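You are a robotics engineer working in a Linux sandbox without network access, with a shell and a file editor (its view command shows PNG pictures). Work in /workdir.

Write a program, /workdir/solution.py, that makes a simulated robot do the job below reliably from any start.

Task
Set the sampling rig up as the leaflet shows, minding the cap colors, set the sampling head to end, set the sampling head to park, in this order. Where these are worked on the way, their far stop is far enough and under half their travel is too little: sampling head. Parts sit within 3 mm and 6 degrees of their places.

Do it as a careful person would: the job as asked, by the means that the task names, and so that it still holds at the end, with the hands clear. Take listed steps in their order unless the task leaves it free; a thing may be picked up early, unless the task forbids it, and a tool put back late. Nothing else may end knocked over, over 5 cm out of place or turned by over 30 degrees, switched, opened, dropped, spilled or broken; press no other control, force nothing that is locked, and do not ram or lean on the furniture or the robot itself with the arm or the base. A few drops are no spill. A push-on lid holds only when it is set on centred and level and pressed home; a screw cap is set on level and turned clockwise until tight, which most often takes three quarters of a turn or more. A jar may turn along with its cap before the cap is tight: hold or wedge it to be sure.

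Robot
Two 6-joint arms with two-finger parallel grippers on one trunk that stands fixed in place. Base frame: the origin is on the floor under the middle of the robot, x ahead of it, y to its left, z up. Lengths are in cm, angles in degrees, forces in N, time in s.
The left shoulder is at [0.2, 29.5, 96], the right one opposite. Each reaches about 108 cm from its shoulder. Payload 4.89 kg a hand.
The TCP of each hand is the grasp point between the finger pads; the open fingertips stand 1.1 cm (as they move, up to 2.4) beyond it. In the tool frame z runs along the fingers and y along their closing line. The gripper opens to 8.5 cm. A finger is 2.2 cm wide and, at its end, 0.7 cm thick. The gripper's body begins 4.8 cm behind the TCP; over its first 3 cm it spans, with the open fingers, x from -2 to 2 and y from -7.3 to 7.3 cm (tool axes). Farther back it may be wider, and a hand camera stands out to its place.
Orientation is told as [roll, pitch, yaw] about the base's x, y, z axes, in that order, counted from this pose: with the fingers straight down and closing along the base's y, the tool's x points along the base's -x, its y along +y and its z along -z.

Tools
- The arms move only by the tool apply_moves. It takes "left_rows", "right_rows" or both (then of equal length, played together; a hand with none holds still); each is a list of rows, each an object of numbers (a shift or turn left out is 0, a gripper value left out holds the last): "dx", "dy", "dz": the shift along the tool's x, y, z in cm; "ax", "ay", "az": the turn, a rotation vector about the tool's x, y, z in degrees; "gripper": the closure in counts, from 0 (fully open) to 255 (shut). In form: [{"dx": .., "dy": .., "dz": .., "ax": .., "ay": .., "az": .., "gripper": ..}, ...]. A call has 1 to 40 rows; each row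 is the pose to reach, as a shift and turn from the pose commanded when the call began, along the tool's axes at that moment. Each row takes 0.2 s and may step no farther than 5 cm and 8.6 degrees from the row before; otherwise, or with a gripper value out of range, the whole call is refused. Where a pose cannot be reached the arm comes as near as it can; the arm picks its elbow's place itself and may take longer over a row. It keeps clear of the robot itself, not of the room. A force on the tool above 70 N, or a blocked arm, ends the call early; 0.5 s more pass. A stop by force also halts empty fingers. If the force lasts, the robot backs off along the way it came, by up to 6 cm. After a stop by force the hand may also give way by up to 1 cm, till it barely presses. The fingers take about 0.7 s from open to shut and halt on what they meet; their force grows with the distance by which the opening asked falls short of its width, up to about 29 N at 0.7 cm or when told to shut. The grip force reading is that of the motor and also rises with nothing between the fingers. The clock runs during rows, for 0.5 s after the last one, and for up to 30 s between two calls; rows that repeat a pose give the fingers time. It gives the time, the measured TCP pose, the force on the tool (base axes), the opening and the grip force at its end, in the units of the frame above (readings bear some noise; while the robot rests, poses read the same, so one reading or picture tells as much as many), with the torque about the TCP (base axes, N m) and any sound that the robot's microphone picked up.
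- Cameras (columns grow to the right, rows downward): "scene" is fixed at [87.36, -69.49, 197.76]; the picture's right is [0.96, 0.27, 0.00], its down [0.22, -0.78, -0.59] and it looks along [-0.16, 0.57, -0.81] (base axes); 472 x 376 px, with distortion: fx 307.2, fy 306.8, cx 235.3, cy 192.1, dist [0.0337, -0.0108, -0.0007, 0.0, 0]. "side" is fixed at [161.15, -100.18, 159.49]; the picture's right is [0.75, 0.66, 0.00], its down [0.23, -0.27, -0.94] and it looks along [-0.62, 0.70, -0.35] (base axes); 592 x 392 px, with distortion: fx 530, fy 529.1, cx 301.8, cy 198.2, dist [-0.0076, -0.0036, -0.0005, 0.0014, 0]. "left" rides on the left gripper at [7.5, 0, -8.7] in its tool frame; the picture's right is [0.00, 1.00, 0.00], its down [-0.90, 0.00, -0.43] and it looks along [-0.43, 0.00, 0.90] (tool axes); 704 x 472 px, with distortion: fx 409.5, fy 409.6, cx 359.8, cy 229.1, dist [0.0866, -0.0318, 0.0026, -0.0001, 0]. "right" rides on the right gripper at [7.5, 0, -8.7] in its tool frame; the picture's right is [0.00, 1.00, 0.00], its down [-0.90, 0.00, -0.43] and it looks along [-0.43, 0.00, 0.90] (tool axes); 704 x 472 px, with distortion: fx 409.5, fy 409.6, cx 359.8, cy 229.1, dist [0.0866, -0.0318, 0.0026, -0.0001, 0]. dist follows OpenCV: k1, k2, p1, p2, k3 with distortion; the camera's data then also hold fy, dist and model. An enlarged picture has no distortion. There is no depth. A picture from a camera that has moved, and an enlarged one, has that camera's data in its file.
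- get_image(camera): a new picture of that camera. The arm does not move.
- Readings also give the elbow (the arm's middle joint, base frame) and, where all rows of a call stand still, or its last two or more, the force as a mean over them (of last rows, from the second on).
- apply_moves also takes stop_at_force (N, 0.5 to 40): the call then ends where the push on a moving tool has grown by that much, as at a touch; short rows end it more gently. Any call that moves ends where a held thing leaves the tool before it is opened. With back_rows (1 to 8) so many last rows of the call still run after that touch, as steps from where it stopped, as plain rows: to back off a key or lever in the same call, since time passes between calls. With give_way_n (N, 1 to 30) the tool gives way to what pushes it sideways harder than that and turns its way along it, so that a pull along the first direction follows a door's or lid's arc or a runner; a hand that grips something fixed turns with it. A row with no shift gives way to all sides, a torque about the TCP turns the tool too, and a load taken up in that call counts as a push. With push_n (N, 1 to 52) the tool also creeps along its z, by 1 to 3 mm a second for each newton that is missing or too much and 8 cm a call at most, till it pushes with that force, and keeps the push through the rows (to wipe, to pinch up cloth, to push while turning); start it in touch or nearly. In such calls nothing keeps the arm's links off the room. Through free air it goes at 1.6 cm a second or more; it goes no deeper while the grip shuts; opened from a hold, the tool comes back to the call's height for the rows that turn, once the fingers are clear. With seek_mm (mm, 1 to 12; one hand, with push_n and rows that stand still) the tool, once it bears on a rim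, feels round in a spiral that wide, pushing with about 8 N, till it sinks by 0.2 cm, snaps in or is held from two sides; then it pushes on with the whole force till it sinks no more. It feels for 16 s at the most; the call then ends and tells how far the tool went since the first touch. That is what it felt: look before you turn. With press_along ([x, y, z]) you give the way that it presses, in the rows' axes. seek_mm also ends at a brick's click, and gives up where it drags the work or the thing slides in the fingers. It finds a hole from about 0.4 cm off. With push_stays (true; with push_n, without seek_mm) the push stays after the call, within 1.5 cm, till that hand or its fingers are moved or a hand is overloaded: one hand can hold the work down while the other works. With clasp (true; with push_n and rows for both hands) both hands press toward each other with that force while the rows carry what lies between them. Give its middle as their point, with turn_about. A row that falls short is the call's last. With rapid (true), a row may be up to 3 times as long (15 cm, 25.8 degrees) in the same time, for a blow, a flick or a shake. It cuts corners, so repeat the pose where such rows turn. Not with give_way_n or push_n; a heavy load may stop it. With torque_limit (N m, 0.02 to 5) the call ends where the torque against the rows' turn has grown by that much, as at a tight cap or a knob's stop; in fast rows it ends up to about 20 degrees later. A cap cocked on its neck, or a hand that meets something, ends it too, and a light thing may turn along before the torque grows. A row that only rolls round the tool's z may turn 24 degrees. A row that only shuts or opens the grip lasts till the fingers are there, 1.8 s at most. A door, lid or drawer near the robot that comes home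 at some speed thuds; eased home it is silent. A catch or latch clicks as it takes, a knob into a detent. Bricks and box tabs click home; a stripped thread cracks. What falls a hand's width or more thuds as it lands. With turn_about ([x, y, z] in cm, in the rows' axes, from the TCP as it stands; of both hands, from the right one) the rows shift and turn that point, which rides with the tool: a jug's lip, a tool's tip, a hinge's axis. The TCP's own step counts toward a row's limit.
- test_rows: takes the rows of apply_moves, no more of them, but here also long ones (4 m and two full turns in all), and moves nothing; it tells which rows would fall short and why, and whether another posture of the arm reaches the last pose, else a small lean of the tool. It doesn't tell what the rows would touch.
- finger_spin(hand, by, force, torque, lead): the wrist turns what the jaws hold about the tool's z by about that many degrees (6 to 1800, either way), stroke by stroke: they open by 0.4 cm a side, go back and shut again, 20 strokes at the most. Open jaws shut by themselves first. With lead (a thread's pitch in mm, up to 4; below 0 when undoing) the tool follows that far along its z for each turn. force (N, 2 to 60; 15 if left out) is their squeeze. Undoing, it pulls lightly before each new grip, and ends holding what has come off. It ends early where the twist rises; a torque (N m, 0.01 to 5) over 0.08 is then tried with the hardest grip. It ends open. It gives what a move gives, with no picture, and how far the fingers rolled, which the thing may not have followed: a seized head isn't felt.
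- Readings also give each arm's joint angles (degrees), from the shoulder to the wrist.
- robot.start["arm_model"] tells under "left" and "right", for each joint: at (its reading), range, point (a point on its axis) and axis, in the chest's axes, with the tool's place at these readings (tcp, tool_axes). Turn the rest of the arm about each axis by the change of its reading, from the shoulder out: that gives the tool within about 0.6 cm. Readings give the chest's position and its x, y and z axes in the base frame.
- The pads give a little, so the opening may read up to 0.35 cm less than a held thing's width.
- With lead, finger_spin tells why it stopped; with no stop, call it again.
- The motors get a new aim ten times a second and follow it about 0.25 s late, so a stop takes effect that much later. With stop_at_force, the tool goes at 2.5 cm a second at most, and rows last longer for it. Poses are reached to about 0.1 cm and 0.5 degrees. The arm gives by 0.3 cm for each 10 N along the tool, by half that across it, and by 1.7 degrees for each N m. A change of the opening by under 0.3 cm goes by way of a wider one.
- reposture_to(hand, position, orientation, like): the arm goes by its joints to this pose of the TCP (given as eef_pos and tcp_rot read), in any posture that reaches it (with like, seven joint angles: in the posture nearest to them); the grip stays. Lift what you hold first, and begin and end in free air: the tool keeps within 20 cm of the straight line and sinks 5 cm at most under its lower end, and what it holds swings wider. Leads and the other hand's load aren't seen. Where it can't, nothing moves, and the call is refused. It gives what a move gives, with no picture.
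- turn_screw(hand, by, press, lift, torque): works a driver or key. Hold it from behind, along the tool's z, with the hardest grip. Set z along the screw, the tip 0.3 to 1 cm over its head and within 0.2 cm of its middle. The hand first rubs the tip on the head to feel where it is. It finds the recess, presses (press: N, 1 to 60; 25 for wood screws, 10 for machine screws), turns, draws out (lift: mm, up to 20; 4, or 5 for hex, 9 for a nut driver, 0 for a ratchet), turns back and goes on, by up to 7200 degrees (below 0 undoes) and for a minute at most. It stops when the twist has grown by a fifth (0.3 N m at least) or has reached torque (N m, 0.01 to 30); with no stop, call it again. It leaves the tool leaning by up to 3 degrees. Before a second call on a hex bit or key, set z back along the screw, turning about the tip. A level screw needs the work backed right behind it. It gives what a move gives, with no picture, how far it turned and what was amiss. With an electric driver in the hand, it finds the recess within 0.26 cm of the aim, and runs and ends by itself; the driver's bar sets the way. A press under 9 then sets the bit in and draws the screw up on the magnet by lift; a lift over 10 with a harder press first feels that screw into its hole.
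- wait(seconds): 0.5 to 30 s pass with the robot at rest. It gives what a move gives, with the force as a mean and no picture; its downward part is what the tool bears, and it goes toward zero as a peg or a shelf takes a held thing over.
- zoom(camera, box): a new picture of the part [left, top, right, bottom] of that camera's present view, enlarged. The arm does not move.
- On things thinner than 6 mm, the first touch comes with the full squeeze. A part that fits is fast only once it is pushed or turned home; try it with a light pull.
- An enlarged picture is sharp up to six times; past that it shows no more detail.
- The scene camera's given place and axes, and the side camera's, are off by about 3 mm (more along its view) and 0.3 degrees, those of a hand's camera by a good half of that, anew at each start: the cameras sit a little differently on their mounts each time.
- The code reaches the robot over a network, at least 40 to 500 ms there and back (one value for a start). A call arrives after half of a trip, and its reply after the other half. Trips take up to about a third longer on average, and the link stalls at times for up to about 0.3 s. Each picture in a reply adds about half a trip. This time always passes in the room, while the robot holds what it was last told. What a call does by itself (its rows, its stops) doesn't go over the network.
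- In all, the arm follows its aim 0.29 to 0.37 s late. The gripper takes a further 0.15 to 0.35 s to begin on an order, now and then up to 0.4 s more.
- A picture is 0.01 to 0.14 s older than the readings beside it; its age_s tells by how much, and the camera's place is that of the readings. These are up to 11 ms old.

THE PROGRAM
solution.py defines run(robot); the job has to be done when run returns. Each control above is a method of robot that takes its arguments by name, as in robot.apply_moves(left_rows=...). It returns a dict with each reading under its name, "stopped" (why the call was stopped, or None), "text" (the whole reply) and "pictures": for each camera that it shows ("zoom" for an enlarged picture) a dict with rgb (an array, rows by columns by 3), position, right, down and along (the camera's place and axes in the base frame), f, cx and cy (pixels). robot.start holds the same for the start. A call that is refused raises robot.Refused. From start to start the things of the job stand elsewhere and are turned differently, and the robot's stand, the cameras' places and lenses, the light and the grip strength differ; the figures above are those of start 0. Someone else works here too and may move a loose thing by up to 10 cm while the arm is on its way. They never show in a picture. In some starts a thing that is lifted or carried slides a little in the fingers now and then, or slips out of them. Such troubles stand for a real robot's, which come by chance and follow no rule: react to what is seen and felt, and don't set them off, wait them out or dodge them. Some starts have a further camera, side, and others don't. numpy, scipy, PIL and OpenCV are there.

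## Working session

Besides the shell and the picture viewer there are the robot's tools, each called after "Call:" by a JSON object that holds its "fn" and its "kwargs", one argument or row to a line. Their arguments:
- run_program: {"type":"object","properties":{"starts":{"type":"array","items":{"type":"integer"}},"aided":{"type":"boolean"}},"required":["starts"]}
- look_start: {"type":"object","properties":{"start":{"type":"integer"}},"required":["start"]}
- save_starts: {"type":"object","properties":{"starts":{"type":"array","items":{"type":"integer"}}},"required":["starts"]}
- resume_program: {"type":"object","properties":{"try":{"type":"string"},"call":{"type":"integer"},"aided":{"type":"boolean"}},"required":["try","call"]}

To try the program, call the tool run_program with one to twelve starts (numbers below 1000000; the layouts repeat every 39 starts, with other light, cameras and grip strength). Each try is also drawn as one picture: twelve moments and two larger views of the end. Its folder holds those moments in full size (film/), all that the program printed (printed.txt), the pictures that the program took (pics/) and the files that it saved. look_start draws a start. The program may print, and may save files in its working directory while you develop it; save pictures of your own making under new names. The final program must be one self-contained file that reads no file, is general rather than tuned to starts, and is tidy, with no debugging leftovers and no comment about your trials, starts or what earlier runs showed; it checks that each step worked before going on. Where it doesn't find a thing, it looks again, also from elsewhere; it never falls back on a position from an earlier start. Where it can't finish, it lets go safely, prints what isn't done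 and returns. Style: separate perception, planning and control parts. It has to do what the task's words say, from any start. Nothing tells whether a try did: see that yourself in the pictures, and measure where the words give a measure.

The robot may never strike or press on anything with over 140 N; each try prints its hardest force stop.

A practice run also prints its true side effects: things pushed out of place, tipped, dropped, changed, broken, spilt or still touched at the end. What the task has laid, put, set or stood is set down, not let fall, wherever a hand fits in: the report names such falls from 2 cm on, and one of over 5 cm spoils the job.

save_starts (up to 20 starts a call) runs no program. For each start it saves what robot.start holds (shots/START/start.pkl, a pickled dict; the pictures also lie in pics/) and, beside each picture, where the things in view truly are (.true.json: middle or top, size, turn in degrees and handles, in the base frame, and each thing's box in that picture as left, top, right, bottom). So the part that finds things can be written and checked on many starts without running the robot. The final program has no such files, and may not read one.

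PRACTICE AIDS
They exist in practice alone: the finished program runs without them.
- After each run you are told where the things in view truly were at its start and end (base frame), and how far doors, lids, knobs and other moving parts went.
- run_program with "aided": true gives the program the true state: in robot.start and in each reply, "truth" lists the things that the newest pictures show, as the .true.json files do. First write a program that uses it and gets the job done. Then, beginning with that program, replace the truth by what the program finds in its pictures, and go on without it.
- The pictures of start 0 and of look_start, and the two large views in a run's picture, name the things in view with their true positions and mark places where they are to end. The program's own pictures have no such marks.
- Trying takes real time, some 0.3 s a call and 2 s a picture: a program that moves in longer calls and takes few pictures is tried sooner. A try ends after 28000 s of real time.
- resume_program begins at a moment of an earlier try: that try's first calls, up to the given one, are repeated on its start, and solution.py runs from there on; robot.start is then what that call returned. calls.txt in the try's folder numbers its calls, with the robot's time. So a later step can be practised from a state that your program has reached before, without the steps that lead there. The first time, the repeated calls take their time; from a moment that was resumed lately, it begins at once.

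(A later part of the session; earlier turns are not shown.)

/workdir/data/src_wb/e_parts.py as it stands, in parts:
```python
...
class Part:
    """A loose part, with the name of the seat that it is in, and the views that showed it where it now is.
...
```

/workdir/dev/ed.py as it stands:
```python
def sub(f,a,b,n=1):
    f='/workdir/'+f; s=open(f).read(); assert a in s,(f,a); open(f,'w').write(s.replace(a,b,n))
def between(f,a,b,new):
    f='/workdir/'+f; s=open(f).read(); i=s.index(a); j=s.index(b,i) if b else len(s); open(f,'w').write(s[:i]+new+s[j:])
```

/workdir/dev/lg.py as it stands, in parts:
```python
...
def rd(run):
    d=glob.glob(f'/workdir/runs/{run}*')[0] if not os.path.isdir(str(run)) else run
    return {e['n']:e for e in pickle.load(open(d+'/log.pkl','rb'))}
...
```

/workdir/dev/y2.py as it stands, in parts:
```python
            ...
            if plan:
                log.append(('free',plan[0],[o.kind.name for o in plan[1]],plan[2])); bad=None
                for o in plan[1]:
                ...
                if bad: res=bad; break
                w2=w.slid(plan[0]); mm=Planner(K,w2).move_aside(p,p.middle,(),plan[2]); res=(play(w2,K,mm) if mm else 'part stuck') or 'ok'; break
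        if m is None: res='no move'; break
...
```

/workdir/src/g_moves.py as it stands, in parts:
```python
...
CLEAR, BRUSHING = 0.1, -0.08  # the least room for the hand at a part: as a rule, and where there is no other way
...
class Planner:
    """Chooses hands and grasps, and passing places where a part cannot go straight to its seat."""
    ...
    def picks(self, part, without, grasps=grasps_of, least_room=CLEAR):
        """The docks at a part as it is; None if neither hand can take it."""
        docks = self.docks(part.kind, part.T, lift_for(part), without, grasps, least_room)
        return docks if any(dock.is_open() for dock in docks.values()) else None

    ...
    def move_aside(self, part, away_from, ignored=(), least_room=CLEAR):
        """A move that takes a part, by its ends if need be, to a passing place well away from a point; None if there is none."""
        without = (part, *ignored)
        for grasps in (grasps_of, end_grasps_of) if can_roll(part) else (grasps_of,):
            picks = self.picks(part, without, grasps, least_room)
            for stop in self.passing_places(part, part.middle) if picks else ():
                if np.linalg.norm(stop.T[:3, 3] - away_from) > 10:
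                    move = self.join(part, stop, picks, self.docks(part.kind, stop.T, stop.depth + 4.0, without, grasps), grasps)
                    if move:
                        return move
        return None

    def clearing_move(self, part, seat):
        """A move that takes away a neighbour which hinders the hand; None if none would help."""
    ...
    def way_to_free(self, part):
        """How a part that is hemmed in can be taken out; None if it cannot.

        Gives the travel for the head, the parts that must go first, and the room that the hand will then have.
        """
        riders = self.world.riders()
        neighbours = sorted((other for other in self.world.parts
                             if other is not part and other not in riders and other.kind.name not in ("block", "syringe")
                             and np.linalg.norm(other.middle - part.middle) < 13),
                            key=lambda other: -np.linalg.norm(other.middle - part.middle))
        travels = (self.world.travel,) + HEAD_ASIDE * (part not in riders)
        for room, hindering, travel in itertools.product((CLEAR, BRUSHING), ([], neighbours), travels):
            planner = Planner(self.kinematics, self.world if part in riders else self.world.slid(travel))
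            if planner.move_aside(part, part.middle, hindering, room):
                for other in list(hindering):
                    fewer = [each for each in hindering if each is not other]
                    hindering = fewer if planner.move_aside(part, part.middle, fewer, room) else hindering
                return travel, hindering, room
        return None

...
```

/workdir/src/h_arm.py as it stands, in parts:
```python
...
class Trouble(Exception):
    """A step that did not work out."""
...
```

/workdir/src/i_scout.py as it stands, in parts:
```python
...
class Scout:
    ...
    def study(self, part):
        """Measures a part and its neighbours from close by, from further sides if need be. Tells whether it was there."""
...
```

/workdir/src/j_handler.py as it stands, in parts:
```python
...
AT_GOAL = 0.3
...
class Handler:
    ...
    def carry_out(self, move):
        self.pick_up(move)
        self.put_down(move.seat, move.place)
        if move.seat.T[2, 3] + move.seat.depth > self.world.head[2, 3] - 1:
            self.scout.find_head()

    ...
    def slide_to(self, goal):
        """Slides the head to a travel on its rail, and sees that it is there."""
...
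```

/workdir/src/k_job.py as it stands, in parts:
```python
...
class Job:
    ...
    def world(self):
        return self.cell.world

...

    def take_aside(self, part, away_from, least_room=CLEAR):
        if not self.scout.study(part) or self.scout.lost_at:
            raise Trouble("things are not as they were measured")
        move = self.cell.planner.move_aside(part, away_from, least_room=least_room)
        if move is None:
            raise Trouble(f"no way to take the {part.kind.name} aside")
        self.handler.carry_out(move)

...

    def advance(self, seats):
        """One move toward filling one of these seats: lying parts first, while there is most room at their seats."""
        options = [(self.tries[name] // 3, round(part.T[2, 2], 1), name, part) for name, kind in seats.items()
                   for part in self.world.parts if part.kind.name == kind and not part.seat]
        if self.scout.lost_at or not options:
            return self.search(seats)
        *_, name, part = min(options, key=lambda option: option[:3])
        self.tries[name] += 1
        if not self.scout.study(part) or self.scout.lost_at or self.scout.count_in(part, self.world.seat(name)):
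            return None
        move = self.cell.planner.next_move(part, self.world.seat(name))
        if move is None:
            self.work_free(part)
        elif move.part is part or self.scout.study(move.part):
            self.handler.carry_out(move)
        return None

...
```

View /workdir/v/a.png

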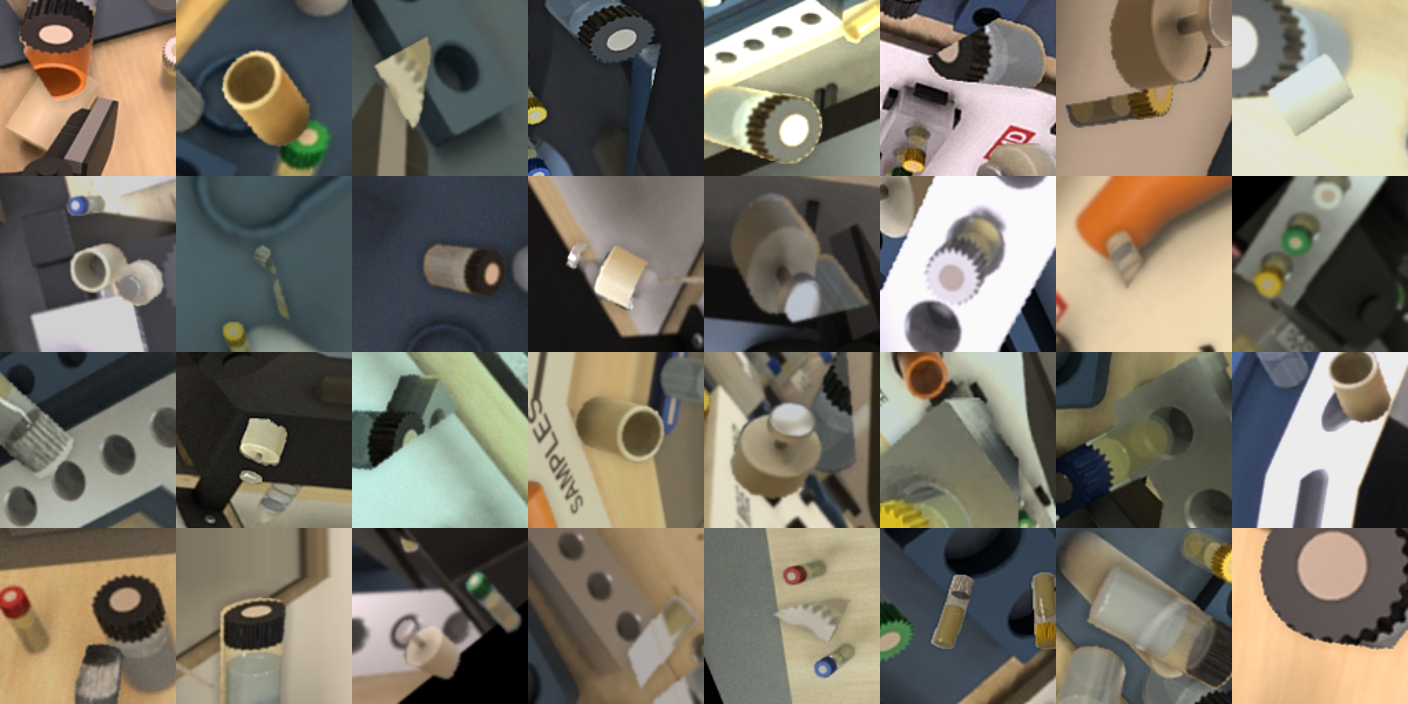

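```bash
cd /workdir; nohup sh -c 'python3 dev/train.py 6000 0.0025 data/net9a.pkl data/net8.pkl; python3 dev/train.py 6000 0.002 data/net9b.pkl data/net9a.pkl; python3 dev/train.py 6000 0.0015 data/net9c.pkl data/net9b.pkl; python3 dev/train.py 7000 0.001 data/net9.pkl data/net9c.pkl' > data/train9.log 2>&1 &
cd dev; python3 - <<'E'
from ed import *
between('src/k_job.py','    def take_aside','    def advance','''    def measure_again(self, part):
        if not self.scout.study(part) or self.scout.lost_at:
            raise Trouble("things are not as they were measured")

    def take_aside(self, part, away_from):
        planner = self.cell.planner
        move = planner.move_aside(part, away_from) or planner.move_aside(part, away_from, least_room=BRUSHING)
        if move is None:
            raise Trouble(f"no way to take the {part.kind.name} aside")
        self.handler.carry_out(move)

    def work_free(self, part):
        """Takes a part out from where it is hemmed in. The head and seated parts make way for that if they must."""
        plan = self.cell.planner.way_to_free(part)
        if plan is None:
            raise Trouble(f"no way to take the {part.kind.name}")
        travel, hindering = plan
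        for other in hindering:
            self.measure_again(other)
            self.take_aside(other, part.middle)
        head_hinders = abs(travel - self.world.travel) > AT_GOAL
        if head_hinders:
            self.handler.slide_to(travel)
        if head_hinders or hindering:
            self.measure_again(part)
        self.take_aside(part, part.middle)
        if self.world.travel > AT_GOAL:
            self.handler.slide_to(0.0)

''')
sub('src/g_moves.py','''        """How a part that is hemmed in can be taken out; None if it cannot.

        Gives the travel for the head, the parts that must go first, and the room that the hand will then have.
        """
''','''        """The head's travel at which a hemmed-in part can be taken out, and the parts that must go first; None if it cannot."""
''')
sub('src/g_moves.py','return travel, hindering, room','return travel, hindering')
sub('dev/y2.py','Planner(K,w2).move_aside(p,p.middle,(),plan[2])','Planner(K,w2).move_aside(p,p.middle) or Planner(K,w2).move_aside(p,p.middle,(),BRUSHING)')
sub('dev/y2.py',",plan[2])",")")
E
cd ..; cat dev/pack.py dev/build.py; grep -n -B6 -A6 "does not go in" runs/031_start5006/notes.txt | cut -c1-150 | head -30; grep -n -B4 -A4 "shut to 0.0" runs/031_start5051/notes.txt | cut -c1-150 | head -14;  grep -n -A12 "^\[423" runs/031_start5017/notes.txt | cut -c1-150
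```

```text
import sys,pickle,numpy as np,lzma,base64
P=pickle.load(open(sys.argv[1],'rb')); levels=int(sys.argv[2]) if len(sys.argv)>2 else 31; data=b''
for i,(w,b) in enumerate(zip(P[::2],P[1::2])):
    w=w.reshape(-1,w.shape[-1]); n=127 if w.size<1000 else levels
    sc=(np.abs(w).max(0)/n+1e-6).astype('f2'); data+=sc.tobytes()+b.astype('f2').tobytes()+np.clip(np.round(w/sc.astype('f4')),-127,127).astype('i1').tobytes()
t=base64.b85encode(lzma.compress(data,preset=9)).decode()
open('/workdir/src/z_weights.py','w').write('# '+'='*85+'\n# The weights of the network in classify\n# '+'='*85+'\n\nWEIGHTS = """\n'+'\n'.join(t[i:i+120] for i in range(0,len(t),120))+'\n"""\n')
print(len(t),'chars')
import sys,glob,os
def build(files,out='/workdir/solution.py'):
    parts=[]
    for f in files:
        lines=[l for l in open(f).read().split('\n') if '# build: drop' not in l]
        parts.append('\n'.join(lines).strip('\n'))
    open(out,'w').write('\n\n\n'.join(parts)+'\n')
if __name__=='__main__':
    extra=sys.argv[1:]
    build(sorted(glob.glob('/workdir/src/[a-z]_*.py'))+extra)
27-[128 337s] look_in_hand gap 1.44 err [0.01 0.11 0.1 ] tilt 90.0/90
28-[130 342s] lower True off [-0.1   0.04  0.02] F [ 0.2 -0.4  0.4]
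29-[133 346s] release None
30-[143 372s] PRINT laying orange cup [-8.6 12.   1.6] grasps_of 3.6
31-[145 379s] confirm orange cup True err [0.01 0.1  0.05] tilt 0.0/0
32-[148 386s] close_in gap 3.15 off [-0.01 -0.04  0.08] F [ 0.   -0.1  -0.27]
33:[149 389s] put_down raised the orange cup does not go in
34:[149 389s] PRINT Trying again: the orange cup does not go in.
35-[153 398s] look_in_hand gap 3.15 err [-0.02  0.1   0.06] tilt 0.0/1
36-[155 402s] lower True off [-0.   -0.1   0.07] F [-0.2  0.4  0. ]
37-[158 406s] release None
38-[158 406s] slide ('right', 0, (4.2, np.float64(13.5)))
39-[162 420s] close_in gap 2.19 off [-0.04  0.04  0.03] F [0.9  0.18 0.3 ]
40-[170 436s] find_head 12.42
77-[360 906s] lower True off [-0.03  0.01 -0.01] F [1.2 0.4 1.5]
78-[363 910s] release None
79-[368 924s] next_move white vial [white vial] left tilts 45/45 to well 3 cost 4.5 open 3.5
80-[372 941s] confirm white vial True err [-0.07  0.02 -0.04] tilt 90.0/90
81:[377 953s] close_in raised the fingers shut to 0.0 cm instead of 1.5 cm
82:[377 953s] pick_up raised the fingers shut to 0.0 cm instead of 1.5 cm
83:[377 953s] PRINT Trying again: the fingers shut to 0.0 cm instead of 1.5 cm.
84-[381 964s] next_move green vial none
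85-[381 964s] way_to_free green vial [-1.08 14.72  0.74] (8.0, [], 0.1)
86-[381 964s] slide ('left', 0, (4.2, np.float64(8.0)))
87-[385 978s] close_in gap 2.15 off [-0.05 -0.07  0.02] F [0.08 0.59 0.2 ]
117:[423 1057s] next_move red vial none
118:[423 1057s] way_to_free red vial [-11.4  -13.16  -0.66] (0.0, [], 0.1)
119-[430 1079s] confirm red vial True err [-0.13  0.03  0.23] tilt 89.4/90
120-[433 1087s] close_in gap 4.7 off [ 0.11 -0.    0.12] F [-0.21  0.15  0.17]
121-[436 1096s] look_in_hand gap 4.7 err [-0.07 -0.06  0.24] tilt 89.8/90
122-[438 1101s] lower True off [ 0.06 -0.08  0.23] F [-0.9  0.  -0.4]
123-[441 1105s] release None
124-[445 1114s] next_move red vial none
125-[445 1114s] way_to_free red vial [0.93 1.22 0.74] (0.0, [], 0.1)
126-[452 1132s] confirm red vial True err [0.03 0.1  0.08] tilt 90.0/90
127-[455 1140s] close_in gap 4.65 off [-0.02  0.05  0.06] F [-0.03 -0.08  0.12]
128-[459 1151s] look_in_hand gap 4.65 err [ 0.1   0.08 -0.02] tilt 89.9/90
129-[461 1156s] lower True off [ 0.02 -0.01 -0.01] F [-1.   0.3  0.8]
130-[464 1160s] release None
```

```bash
cd /workdir; python3 dev/lg.py 031_start5051 m 370-378 | cut -c1-200; python3 - <<'E'
import sys; sys.path.insert(0,'dev')
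from lg import *
L=rd('031_start5051')
for n in range(368,382):
    e=L[n]; t=e.get('truth') or e.get('reply',{}).get('truth') or []
    print(n,[(x['centre'],x['tilt'],x['yaw']) for x in t if 'white-capped scr' in x['name']])
E
grep "white" runs/031_start5051/notes.txt | tail -12 | cut -c1-140
cd dev; python3 - <<'E'
from ed import *
sub('src/g_moves.py','''                    if move:
                        return move
        return None

    def clearing_move''','''                    if move and (grasps is grasps_of or self.picks(Part(part.kind, stop.T), without)):
                        return move
        return None

    def clearing_move''')
E
```

```text
370 apply_moves l 40 {} 938.5 [61.62, -27.8, 110.01] [0.6, -42.3, -49.6] F [-1.0, -0.1, 0.2] [0.0, 0.0, 0.0] g 3.47 0.1  
371 apply_moves l 8 {} 940.9 [53.37, -36.04, 97.85] [-0.4, -45.0, -55.7] F [0.9, 0.7, -0.5] [0.05, 0.04, -0.02] g 3.47 0.0  
372 pic confirm
373 apply_moves l 5 {} 943.5 [54.04, -36.9, 96.57] [0.2, -45.2, -56.1] F [-0.3, 0.4, 0.0] [0.01, -0.02, -0.03] g 3.47 0.1  
374 apply_moves l 13 {'stop_at_force': 6.0} 946.9 [55.93, -39.43, 93.41] [0.2, -45.2, -56.1] F [0.1, 0.8, 0.1] [0.01, -0.01, -0.04] g 3.47 0.1  
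375 apply_moves l 2 {} 948.7 [55.93, -39.43, 93.41] [0.2, -45.2, -56.1] F [-0.7, -0.3, -0.3] [0.01, 0.03, 0.0] g 0.0 30.6  {'left_mean force': [-0.01, -0.1, 0.06]}
376 apply_moves l 2 {} 950.6 [55.93, -39.43, 93.41] [0.2, -45.2, -56.1] F [0.5, -0.1, 0.0] [-0.02, 0.0, 0.0] g 3.46 0.0  {'left_mean force': [0.01, 0.15, 0.08]}
377 apply_moves l 8 {} 953.0 [53.54, -35.91, 97.6] [0.2, -45.2, -56.1] F [0.7, -0.2, 0.0] [-0.01, 0.03, -0.01] g 3.46 0.1  
378 apply_moves l 21 {} 958.2 [60.19, 27.21, 115.66] [14.6, -6.0, -54.0] F [-0.3, -0.4, 0.4] [0.04, -0.01, -0.03] g 3.46 0.0  
368 [([57.7, -42.1, 91.5], 90, 34.0)]
369 [([57.7, -42.1, 91.5], 90, 34.0)]
370 [([57.7, -42.1, 91.5], 90, 34.0)]
371 [([57.7, -42.1, 91.5], 90, 34.0)]
372 [([57.7, -42.1, 91.5], 90, 34.0)]
373 [([63.1, -42.9, 91.5], 90, -143.0)]
374 [([63.1, -42.9, 91.5], 90, -143.0)]
375 [([63.1, -42.9, 91.5], 90, -143.0)]
376 [([63.1, -42.9, 91.5], 90, -143.0)]
377 [([63.1, -42.9, 91.5], 90, -143.0)]
378 [([63.1, -42.9, 91.5], 90, -143.0)]
379 [([63.1, -42.9, 91.5], 90, -143.0)]
380 [([63.1, -42.9, 91.5], 90, -143.0)]
381 [([63.1, -42.9, 91.5], 90, -143.0)]
[53 118s] search 6 views, missing ['white vial']
[280 687s] lose white vial [ 79.11 -34.92  92.  ] err [ 0.01 -0.02 -0.1 ] tilt 89.4/91
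[302 745s] next_move white vial [white vial] right tilts 15/15 to None cost 15.8 open 3.5
[304 752s] confirm white vial True err [-0.05 -0.11 -0.02] tilt 91.7/91
[368 924s] next_move white vial [white vial] left tilts 45/45 to well 3 cost 4.5 open 3.5
[372 941s] confirm white vial True err [-0.07  0.02 -0.04] tilt 90.0/90
[446 1147s] lose white vial [ 57.63 -42.08  91.46] err [-5.47  0.82 -0.04] tilt 90.0/90
[496 1262s] next_move white vial [white vial] left tilts 45/45 to None cost 11.8 open 2.2
[499 1276s] confirm white vial True err [-0.12 -0.02 -0.04] tilt 90.0/90
[536 1361s] next_move white vial [white vial] left tilts 0/0 to well 3 cost 0.5 open 3.5
[538 1364s] confirm white vial True err [-0.14  0.04  0.07] tilt 0.0/0
[555 1400s] inspect blue vial well 1 err [-0.06 -0.06  0.07] tilt 0.0/0; red vial well 2 err [-0.06 -0.06  0.07] tilt 0.0/0; white vial well
```

```bash
cd /workdir; tail -n 15 data/train9.log; ps aux | grep -E "train|python" | head; ls -la data/*.pkl | tail
```

```text
144755 weights
agent     4910  0.0  0.1   5260  4232 ?        S    14:54   0:00 sh -c python3 dev/train.py 6000 0.0025 data/net9a.pkl data/net8.pkl; python3 dev/train.py 6000 0.002 data/net9b.pkl data/net9a.pkl; python3 dev/train.py 6000 0.0015 data/net9c.pkl data/net9b.pkl; python3 dev/train.py 7000 0.001 data/net9.pkl data/net9c.pkl
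agent     4962  0.0  0.0   4320  2684 ?        S    14:57   0:00 grep -E train|python
-rw-r--r-- 1 agent agent   337963 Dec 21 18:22 data/net1.pkl
-rw-r--r-- 1 agent agent   337963 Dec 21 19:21 data/net2.pkl
-rw-r--r-- 1 agent agent   337963 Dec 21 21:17 data/net3.pkl
-rw-r--r-- 1 agent agent   337963 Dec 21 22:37 data/net4.pkl
-rw-r--r-- 1 agent agent   337963 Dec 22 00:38 data/net5.pkl
-rw-r--r-- 1 agent agent   337963 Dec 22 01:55 data/net6.pkl
-rw-r--r-- 1 agent agent   337963 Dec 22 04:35 data/net7.pkl
-rw-r--r-- 1 agent agent   337963 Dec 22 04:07 data/net7a.pkl
-rw-r--r-- 1 agent agent   337963 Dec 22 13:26 data/net8.pkl
-rw-r--r-- 1 agent agent   337963 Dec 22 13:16 data/net8a.pkl
```

```bash
cd /workdir; ls src dev; wc -l src/*.py; ls runs 2>/dev/null | tail -n 5; ls
```

```text
dev:
__pycache__
awkward.py
build.py
chk30.py
collect.py
data.py
ed.py
ends.py
endstate.py
evalnet.py
fitstage.py
gt.py
label.py
label2.py
lg.py
lib0.py
old_solution.py
order.py
ov.py
p1.py
p2.py
p3.py
p4.py
p5.py
p6.py
pack.py
plot.py
prep.py
q1.py
q10.py
q11.py
q12.py
q13.py
q14.py
q2.py
q3.py
q4.py
q5.py
q6.py
q7.py
q8.py
q9.py
r1.py
rect.py
show.py
shuffle.py
spy.py
t1.py
t2.py
t3.py
t4.py
t5.py
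t6.py
t7.py
t8.py
t9.py
tilted.py
tr.sh
train.py
train_old.py
w1.py
w2.py
w3.py
w4.py
x1.py
x2.py
xlib.py
y1.py
y2.py
y3.py
y4.py
y5.py

src:
__pycache__
a_geometry.py
b_shapes.py
c_views.py
d_rig.py
e_parts.py
f_routes.py
g_moves.py
h_arm.py
i_scout.py
j_handler.py
k_job.py
z_weights.py
   181 src/a_geometry.py
   221 src/b_shapes.py
   153 src/c_views.py
   225 src/d_rig.py
   346 src/e_parts.py
   240 src/f_routes.py
   473 src/g_moves.py
   212 src/h_arm.py
   280 src/i_scout.py
   205 src/j_handler.py
   158 src/k_job.py
   605 src/z_weights.py
  3299 total
031_start5024
031_start5031
031_start5044
031_start5047
031_start5051
data
dev
pics
runs
shots
solution.py
src
start0
v
```

```bash
cd /workdir; cat src/k_job.py src/j_handler.py
```

```text
from j_handler import *  # build: drop

# =====================================================================================
# The job
# =====================================================================================

TASKS = ["set the sampling rig up", "set the head to END", "set the head to PARK"]
MOST_TRIES_FOR_A_SEAT = 18
MOST_SEARCHES = 5


class Job:
    """Sets the rig up step by step as the leaflet shows, and then runs the head to END and back to PARK."""

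    def __init__(self, robot):
        self.cell = Workcell(robot)
        self.scout = Scout(self.cell)
        self.handler = Handler(self.cell, self.scout)
        self.steps, self.tries = [], Counter()
        self.undone = list(TASKS)

    @property
    def world(self):
        return self.cell.world

    def prepare(self):
        """Finds everything and turns the leaflet into steps, each of which names the kind of part for some seats."""
        self.cell.make_ready()
        self.scout.calibrate(self.scout.find_rig())
        self.scout.find_head()
        vials, cups = self.scout.read_leaflet(VIAL_PANEL), self.scout.read_leaflet(CUP_PANEL)
        self.steps = [{"block": "block"},
                      {f"well {k}": f"{colour} vial" for k, colour in enumerate(vials, 1)},
                      {f"{ring} ring": f"{colour} cup" for ring, colour in zip(CUP_SEATS, cups)},
                      {"pocket 1": "rinse vial", "pocket 2": "rinse vial"},
                      {"hole": "syringe"}]
        self.scout.find_missing()

    def empty_seats(self, step):
        """The seats of a step that are not filled, once any part found at its seat has been counted in."""
        for name, kind in step.items():
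            for part in self.world.parts:
                if part.kind.name == kind and not part.seat and part.views and not self.world.seated(name):
                    self.scout.count_in(part, self.world.seat(name))
        return {name: kind for name, kind in step.items() if not self.world.seated(name)}

    def search(self, seats):
        """Looks for the missing parts, over and over while there is none for these seats."""
        for _ in range(MOST_SEARCHES):
            self.scout.find_missing()
            if any(part.kind.name in seats.values() and not part.seat for part in self.world.parts):
                return self.tries.update(dict.fromkeys(seats, 0.5))
        return self.tries.update(dict.fromkeys(seats, MOST_TRIES_FOR_A_SEAT + 1))

    def measure_again(self, part):
        if not self.scout.study(part) or self.scout.lost_at:
            raise Trouble("things are not as they were measured")

    def take_aside(self, part, away_from):
        planner = self.cell.planner
        move = planner.move_aside(part, away_from) or planner.move_aside(part, away_from, least_room=BRUSHING)
        if move is None:
            raise Trouble(f"no way to take the {part.kind.name} aside")
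        self.handler.carry_out(move)

    def work_free(self, part):
        """Takes a part out from where it is hemmed in. The head and seated parts make way for that if they must."""
        plan = self.cell.planner.way_to_free(part)
        if plan is None:
            raise Trouble(f"no way to take the {part.kind.name}")
        travel, hindering = plan
        for other in hindering:
            self.measure_again(other)
            self.take_aside(other, part.middle)
        head_hinders = abs(travel - self.world.travel) > AT_GOAL
        if head_hinders:
            self.handler.slide_to(travel)
        if head_hinders or hindering:
            self.measure_again(part)
        self.take_aside(part, part.middle)
        if self.world.travel > AT_GOAL:
            self.handler.slide_to(0.0)

    def advance(self, seats):
        """One move toward filling one of these seats: lying parts first, while there is most room at their seats."""
        options = [(self.tries[name] // 3, round(part.T[2, 2], 1), name, part) for name, kind in seats.items()
                   for part in self.world.parts if part.kind.name == kind and not part.seat]
        if self.scout.lost_at or not options:
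            return self.search(seats)
        *_, name, part = min(options, key=lambda option: option[:3])
        self.tries[name] += 1
        if not self.scout.study(part) or self.scout.lost_at or self.scout.count_in(part, self.world.seat(name)):
            return None
        move = self.cell.planner.next_move(part, self.world.seat(name))
        if move is None:
            self.work_free(part)
        elif move.part is part or self.scout.study(move.part):
            self.handler.carry_out(move)
        return None

    def check(self, step):
        """Looks the parts of a step over. Tells whether all of them sit properly."""
        self.scout.inspect([self.world.seated(name) for name in step])
        return not self.empty_seats(step)

    def set_up(self):
        """Works at the first step that is not done, and looks each one over when it is, till all are."""
        checked = set()
        while len(checked) < len(self.steps):
            number, step = next((k, step) for k, step in enumerate(self.steps) if self.empty_seats(step) or k not in checked)
            checked.discard(number)
            seats = self.empty_seats(step)
            if any(self.tries[name] > MOST_TRIES_FOR_A_SEAT for name in seats):
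                raise Trouble(f"could not fill: {', '.join(seats)}")
            try:
                if seats:
                    self.advance(seats)
                elif self.check(step):
                    checked.add(number)
            except Trouble as trouble:
                print(f"Trying again: {trouble}.")
                self.tries.update(dict.fromkeys(step, 0.25))
                self.handler.empty_hand()

    def still_set_up(self):
        return all(not self.empty_seats(step) and self.check(step) for step in self.steps)

    def run(self):
        self.prepare()
        for _ in range(3):
            self.undone = list(TASKS)
            self.set_up()
            for goal in (HEAD_TRAVEL, 0.0):
                self.undone.pop(0)
                self.handler.slide_to(goal)
            if self.still_set_up():
                self.undone = []
                return
        self.undone = TASKS[:1]
        raise Trouble("the rig does not stay set up")

    def stand_down(self):
        """Leaves the hands empty and clear of the rig."""
        for action in (self.handler.empty_hand, self.cell.park):
            try:
                action()
            except Trouble as trouble:
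                print(f"While standing down: {trouble}.")


def run(robot):
    job = Job(robot)
    try:
        job.run()
        print("Done: the rig is set up, and its head has been at END and is back at PARK.")
    except (Trouble, robot.Refused, np.linalg.LinAlgError) as trouble:
        print(f"Stopped: {trouble}. Not done: {'; '.join(job.undone)}.")
    job.stand_down()
from i_scout import *  # build: drop

# =====================================================================================
# Control: picking, seating and sliding
# =====================================================================================

AT_GOAL = 0.3
NEEDLE_SEARCHES = ([(0, pivot) for pivot in (0, 3, -3, 6, -6, 9, -9)],  # shift along the closing line, turn about it
                   [(aside, pivot) for pivot in (0, 4, -4) for aside in (0, 0.45, -0.45)])


class Handler:
    """Carries out planned moves, checking each stage by sight and touch."""

    def __init__(self, cell, scout):
        self.cell, self.scout = cell, scout

    @property
    def world(self):
        return self.cell.world

    def holds(self, width):
        return width - 0.7 < self.cell.arm.gap < width + 0.35

    def let_go(self, opening, rise=0.0):
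        """Opens the fingers and draws them back."""
        cell, arm = self.cell, self.cell.arm
        arm.set_gap(max(opening, arm.gap + 0.6), rise)
        cell.load = None
        arm.move(backed_off(arm.aim), 0.4)

    def close_in(self, T, width, opening):
        """Comes to a tool pose by touch and shuts the fingers on something of this width."""
        arm = self.cell.arm
        arm.move(backed_off(T, 4.5), 0.3)
        if arm.feel([T], 6.0, 2.0) and np.linalg.norm(arm.T[:3, 3] - T[:3, 3]) > 0.2:
            problem = "the hand met something on its way in"
        else:
            arm.set_gap(0.0)
            if self.holds(width):
                return
            problem = f"the fingers shut to {arm.gap:.1f} cm instead of {width:.1f} cm"
        self.world.misses.append(T)
        self.let_go(opening)
        raise Trouble(problem)

    def pick_up(self, move):
        cell, part = self.cell, move.part
        arm, grasp = cell.use(move.side), inverse(part.T) @ move.pick
        cell.go(backed_off(move.pick), move.opening)
        if not self.scout.confirm(part):
            self.world.misses += [move.pick] * (part not in self.world.parts)
            raise Trouble("things are not as they were measured")
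        self.close_in(part.T @ grasp, held_width(part.kind, inverse(grasp)), move.opening)
        held = inverse(arm.T) @ part.T
        cell.load = part, centred(part.kind, held)
        part.seat, part.views = None, []
        arm.move(shifted(arm.aim, lift_for(part) * UP), 0.25)

    def hover(self, seat, near):
        """Brings the part in hand over its seat. Returns the tool pose that seats it, near a given one; None if there is none."""
        cell = self.cell
        place = cell.planner.placing(cell.arm.side, *cell.load, seat, near)
        if place is not None:
            cell.go(shifted(place, (seat.depth + OVER_RIM) * UP))
        return place

    def line_up_by_sight(self, seat, place):
        """Yields tool poses that seat the part, each after a look at how it is held."""
        cell, attempts = self.cell, 0
        for _ in range(6):
            (part, held), place = cell.load, self.hover(seat, place)
            if place is None or attempts == 2:
                return
            self.scout.look_in_hand()
            ends = np.outer([0, part.kind.height], UP)
            if np.linalg.norm(apply(cell.load[1], ends) - apply(held, ends), axis=1).max() < 0.3:
                attempts += 1
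                yield seating(seat.T, place, cell.load[1], part.kind)

    def line_up_by_touch(self, seat, near):
        """Yields a tool pose for each way in which the syringe may have pivoted: its hub hides the needle from the camera."""
        cell = self.cell
        for guesses in NEEDLE_SEARCHES:
            part, held = cell.load
            hub = pose(apply(held, part.kind.sections[0].T[:3, 3]))
            for aside, pivot in guesses:
                cell.load = part, nudged(hub, [0, aside, 0, 0, pivot, 0]) @ inverse(hub) @ held
                place = self.hover(seat, near)
                if place is not None:
                    yield place
            cell.load = part, held
            self.scout.look_in_hand()

    def lower(self, seat, place):
        """Lowers the part in hand till it bears, and works it in if it catches. Tells whether it is then in."""
        arm = self.cell.arm

        def left():
            return arm.T[2, 3] - place[2, 3]

        arm.move(shifted(place, (seat.depth + OVER_RIM - 0.2) * UP), 0.3)
        if not arm.feel([shifted(place, -1.0 * UP)], 3.0, 0.6 if seat.depth < 4 else 1.0):
            return False
        if not seat.depth:
            return left() < OVER_RIM - 0.25
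        for way in (dict(push_n=7.0, give_way_n=1.5), dict(push_n=8.0, seek_mm=4.0)):
            if left() < 0.27 or left() > min(seat.depth + 0.7, 7.5):
                break
            arm.press_down(2 if "seek_mm" in way else 5 + int(left() / 0.32), **way)
        return left() < np.clip(0.45 * seat.depth, 0.35, 1.5)

    def release(self, seat):
        """Lets go of the part in hand at a seat."""
        part = self.cell.carried()
        part.T, part.seat = frame_along(seat.T[:3, 3], seat.T[:3, 2], part.T[:3, 0]), seat.name
        self.let_go(held_width(part.kind, self.cell.load[1]) + PLAY + 0.1, 0.12)
        self.scout.picture(part.middle)

    def put_down(self, seat, place):
        cell, arm = self.cell, self.cell.arm
        line_up = self.line_up_by_touch if seat.depth == HUB_HEIGHT else self.line_up_by_sight
        for place in line_up(seat, place):
            if self.lower(seat, place):
                return self.release(seat)
            arm.move(shifted(arm.aim, (place[2, 3] + seat.depth + OVER_RIM - arm.aim[2, 3]) * UP), 0.25)
        self.world.misses.append(place)
        raise Trouble(f"the {cell.carried().kind.name} does not go in")

    def has_slipped_out(self):
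        """Tells whether the part has left the hand; if so, it is to be looked for below."""
        cell, part = self.cell, self.cell.carried()
        cell.arm.set_gap(0.0)
        if self.holds(held_width(part.kind, cell.load[1])):
            return False
        cell.load = None
        part.T = shifted(part.T, (self.world.level_under(part.middle) + 1 - part.middle[2]) * UP)
        self.scout.lose(part)
        cell.arm.set_gap(part.kind.width + 1.5)
        return True

    def set_down_as_held(self):
        """Lowers the part in hand as it is onto the nearest free place, or else where it is, till it touches, and lets go."""
        cell, part = self.cell, self.cell.carried()
        for seat in cell.planner.resting_places(part, part.T[:3, :3], part.middle, 8) + [self.world.seat_under(part)]:
            place = seat.T @ inverse(cell.load[1])
            if cell.go_to_any([(cell.arm.side, shifted(place, 2 * UP))]):
                if cell.arm.feel([shifted(place, -2 * UP)], 3.0, 0.8):
                    return self.release(seat)
        raise Trouble(f"there is no free place for the {part.kind.name}")

    def empty_hand(self):
        """After trouble: sets down whatever is still in the hand, properly if that can be done."""
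        cell = self.cell
        for attempt in range(5):
            try:
                if cell.load is None or self.has_slipped_out():
                    return
                part, held = cell.carried(), cell.load[1]
                stops = cell.planner.passing_places(part, part.middle)[attempt:] if attempt < 3 else []
                places = ((stop, cell.planner.placing(cell.arm.side, part, held, stop, cell.arm.T)) for stop in stops)
                stop, place = next(((stop, place) for stop, place in places if place is not None), (None, None))
                return self.put_down(stop, place) if stop else self.set_down_as_held()
            except Trouble as trouble:
                print(f"Setting down again: {trouble}.")
        raise Trouble("the part in hand could not be set down")

    def carry_out(self, move):
        self.pick_up(move)
        self.put_down(move.seat, move.place)
        if move.seat.T[2, 3] + move.seat.depth > self.world.head[2, 3] - 1:
            self.scout.find_head()

    def draw_head(self, goal):
        """Takes the head by its knob as far toward a travel as one grip can. At an end of the rail it feels for the stop."""
        cell, world = self.cell, self.world
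        aim = goal + {0.0: -0.6, HEAD_TRAVEL: 0.6}.get(goal, 0.0)
        way = np.sign(aim - world.travel)
        plan = cell.planner.slide(aim)
        if plan is None:
            raise Trouble("the knob cannot be reached")
        side, grip, opening, reach = plan
        arm, start, along = cell.use(side), world.travel, -world.stage[:3, 1]
        cell.go(backed_off(grip), opening)
        self.close_in(grip, KNOB_KIND.width, opening)
        grip = arm.aim
        try:
            if way * (reach - start) > 2.5:
                arm.feel([shifted(grip, (reach - start - 2 * way) * along)], 12.0, 2.5)
            arm.feel([shifted(grip, (reach - start) * along)], 5.0, 0.6)
        finally:
            self.scout.note_travel(float(np.clip(start + dot(arm.T[:3, 3] - grip[:3, 3], along), 0, HEAD_TRAVEL)))
            self.let_go(opening)

    def slide_to(self, goal):
        """Slides the head to a travel on its rail, and sees that it is there."""
        for _ in range(6):
            try:
                self.draw_head(goal)
            except Trouble as trouble:
                print(f"Sliding again: {trouble}.")
            self.scout.find_head()
            if abs(self.world.travel - goal) < AT_GOAL:
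                return
        raise Trouble("the head does not get to its place")
```

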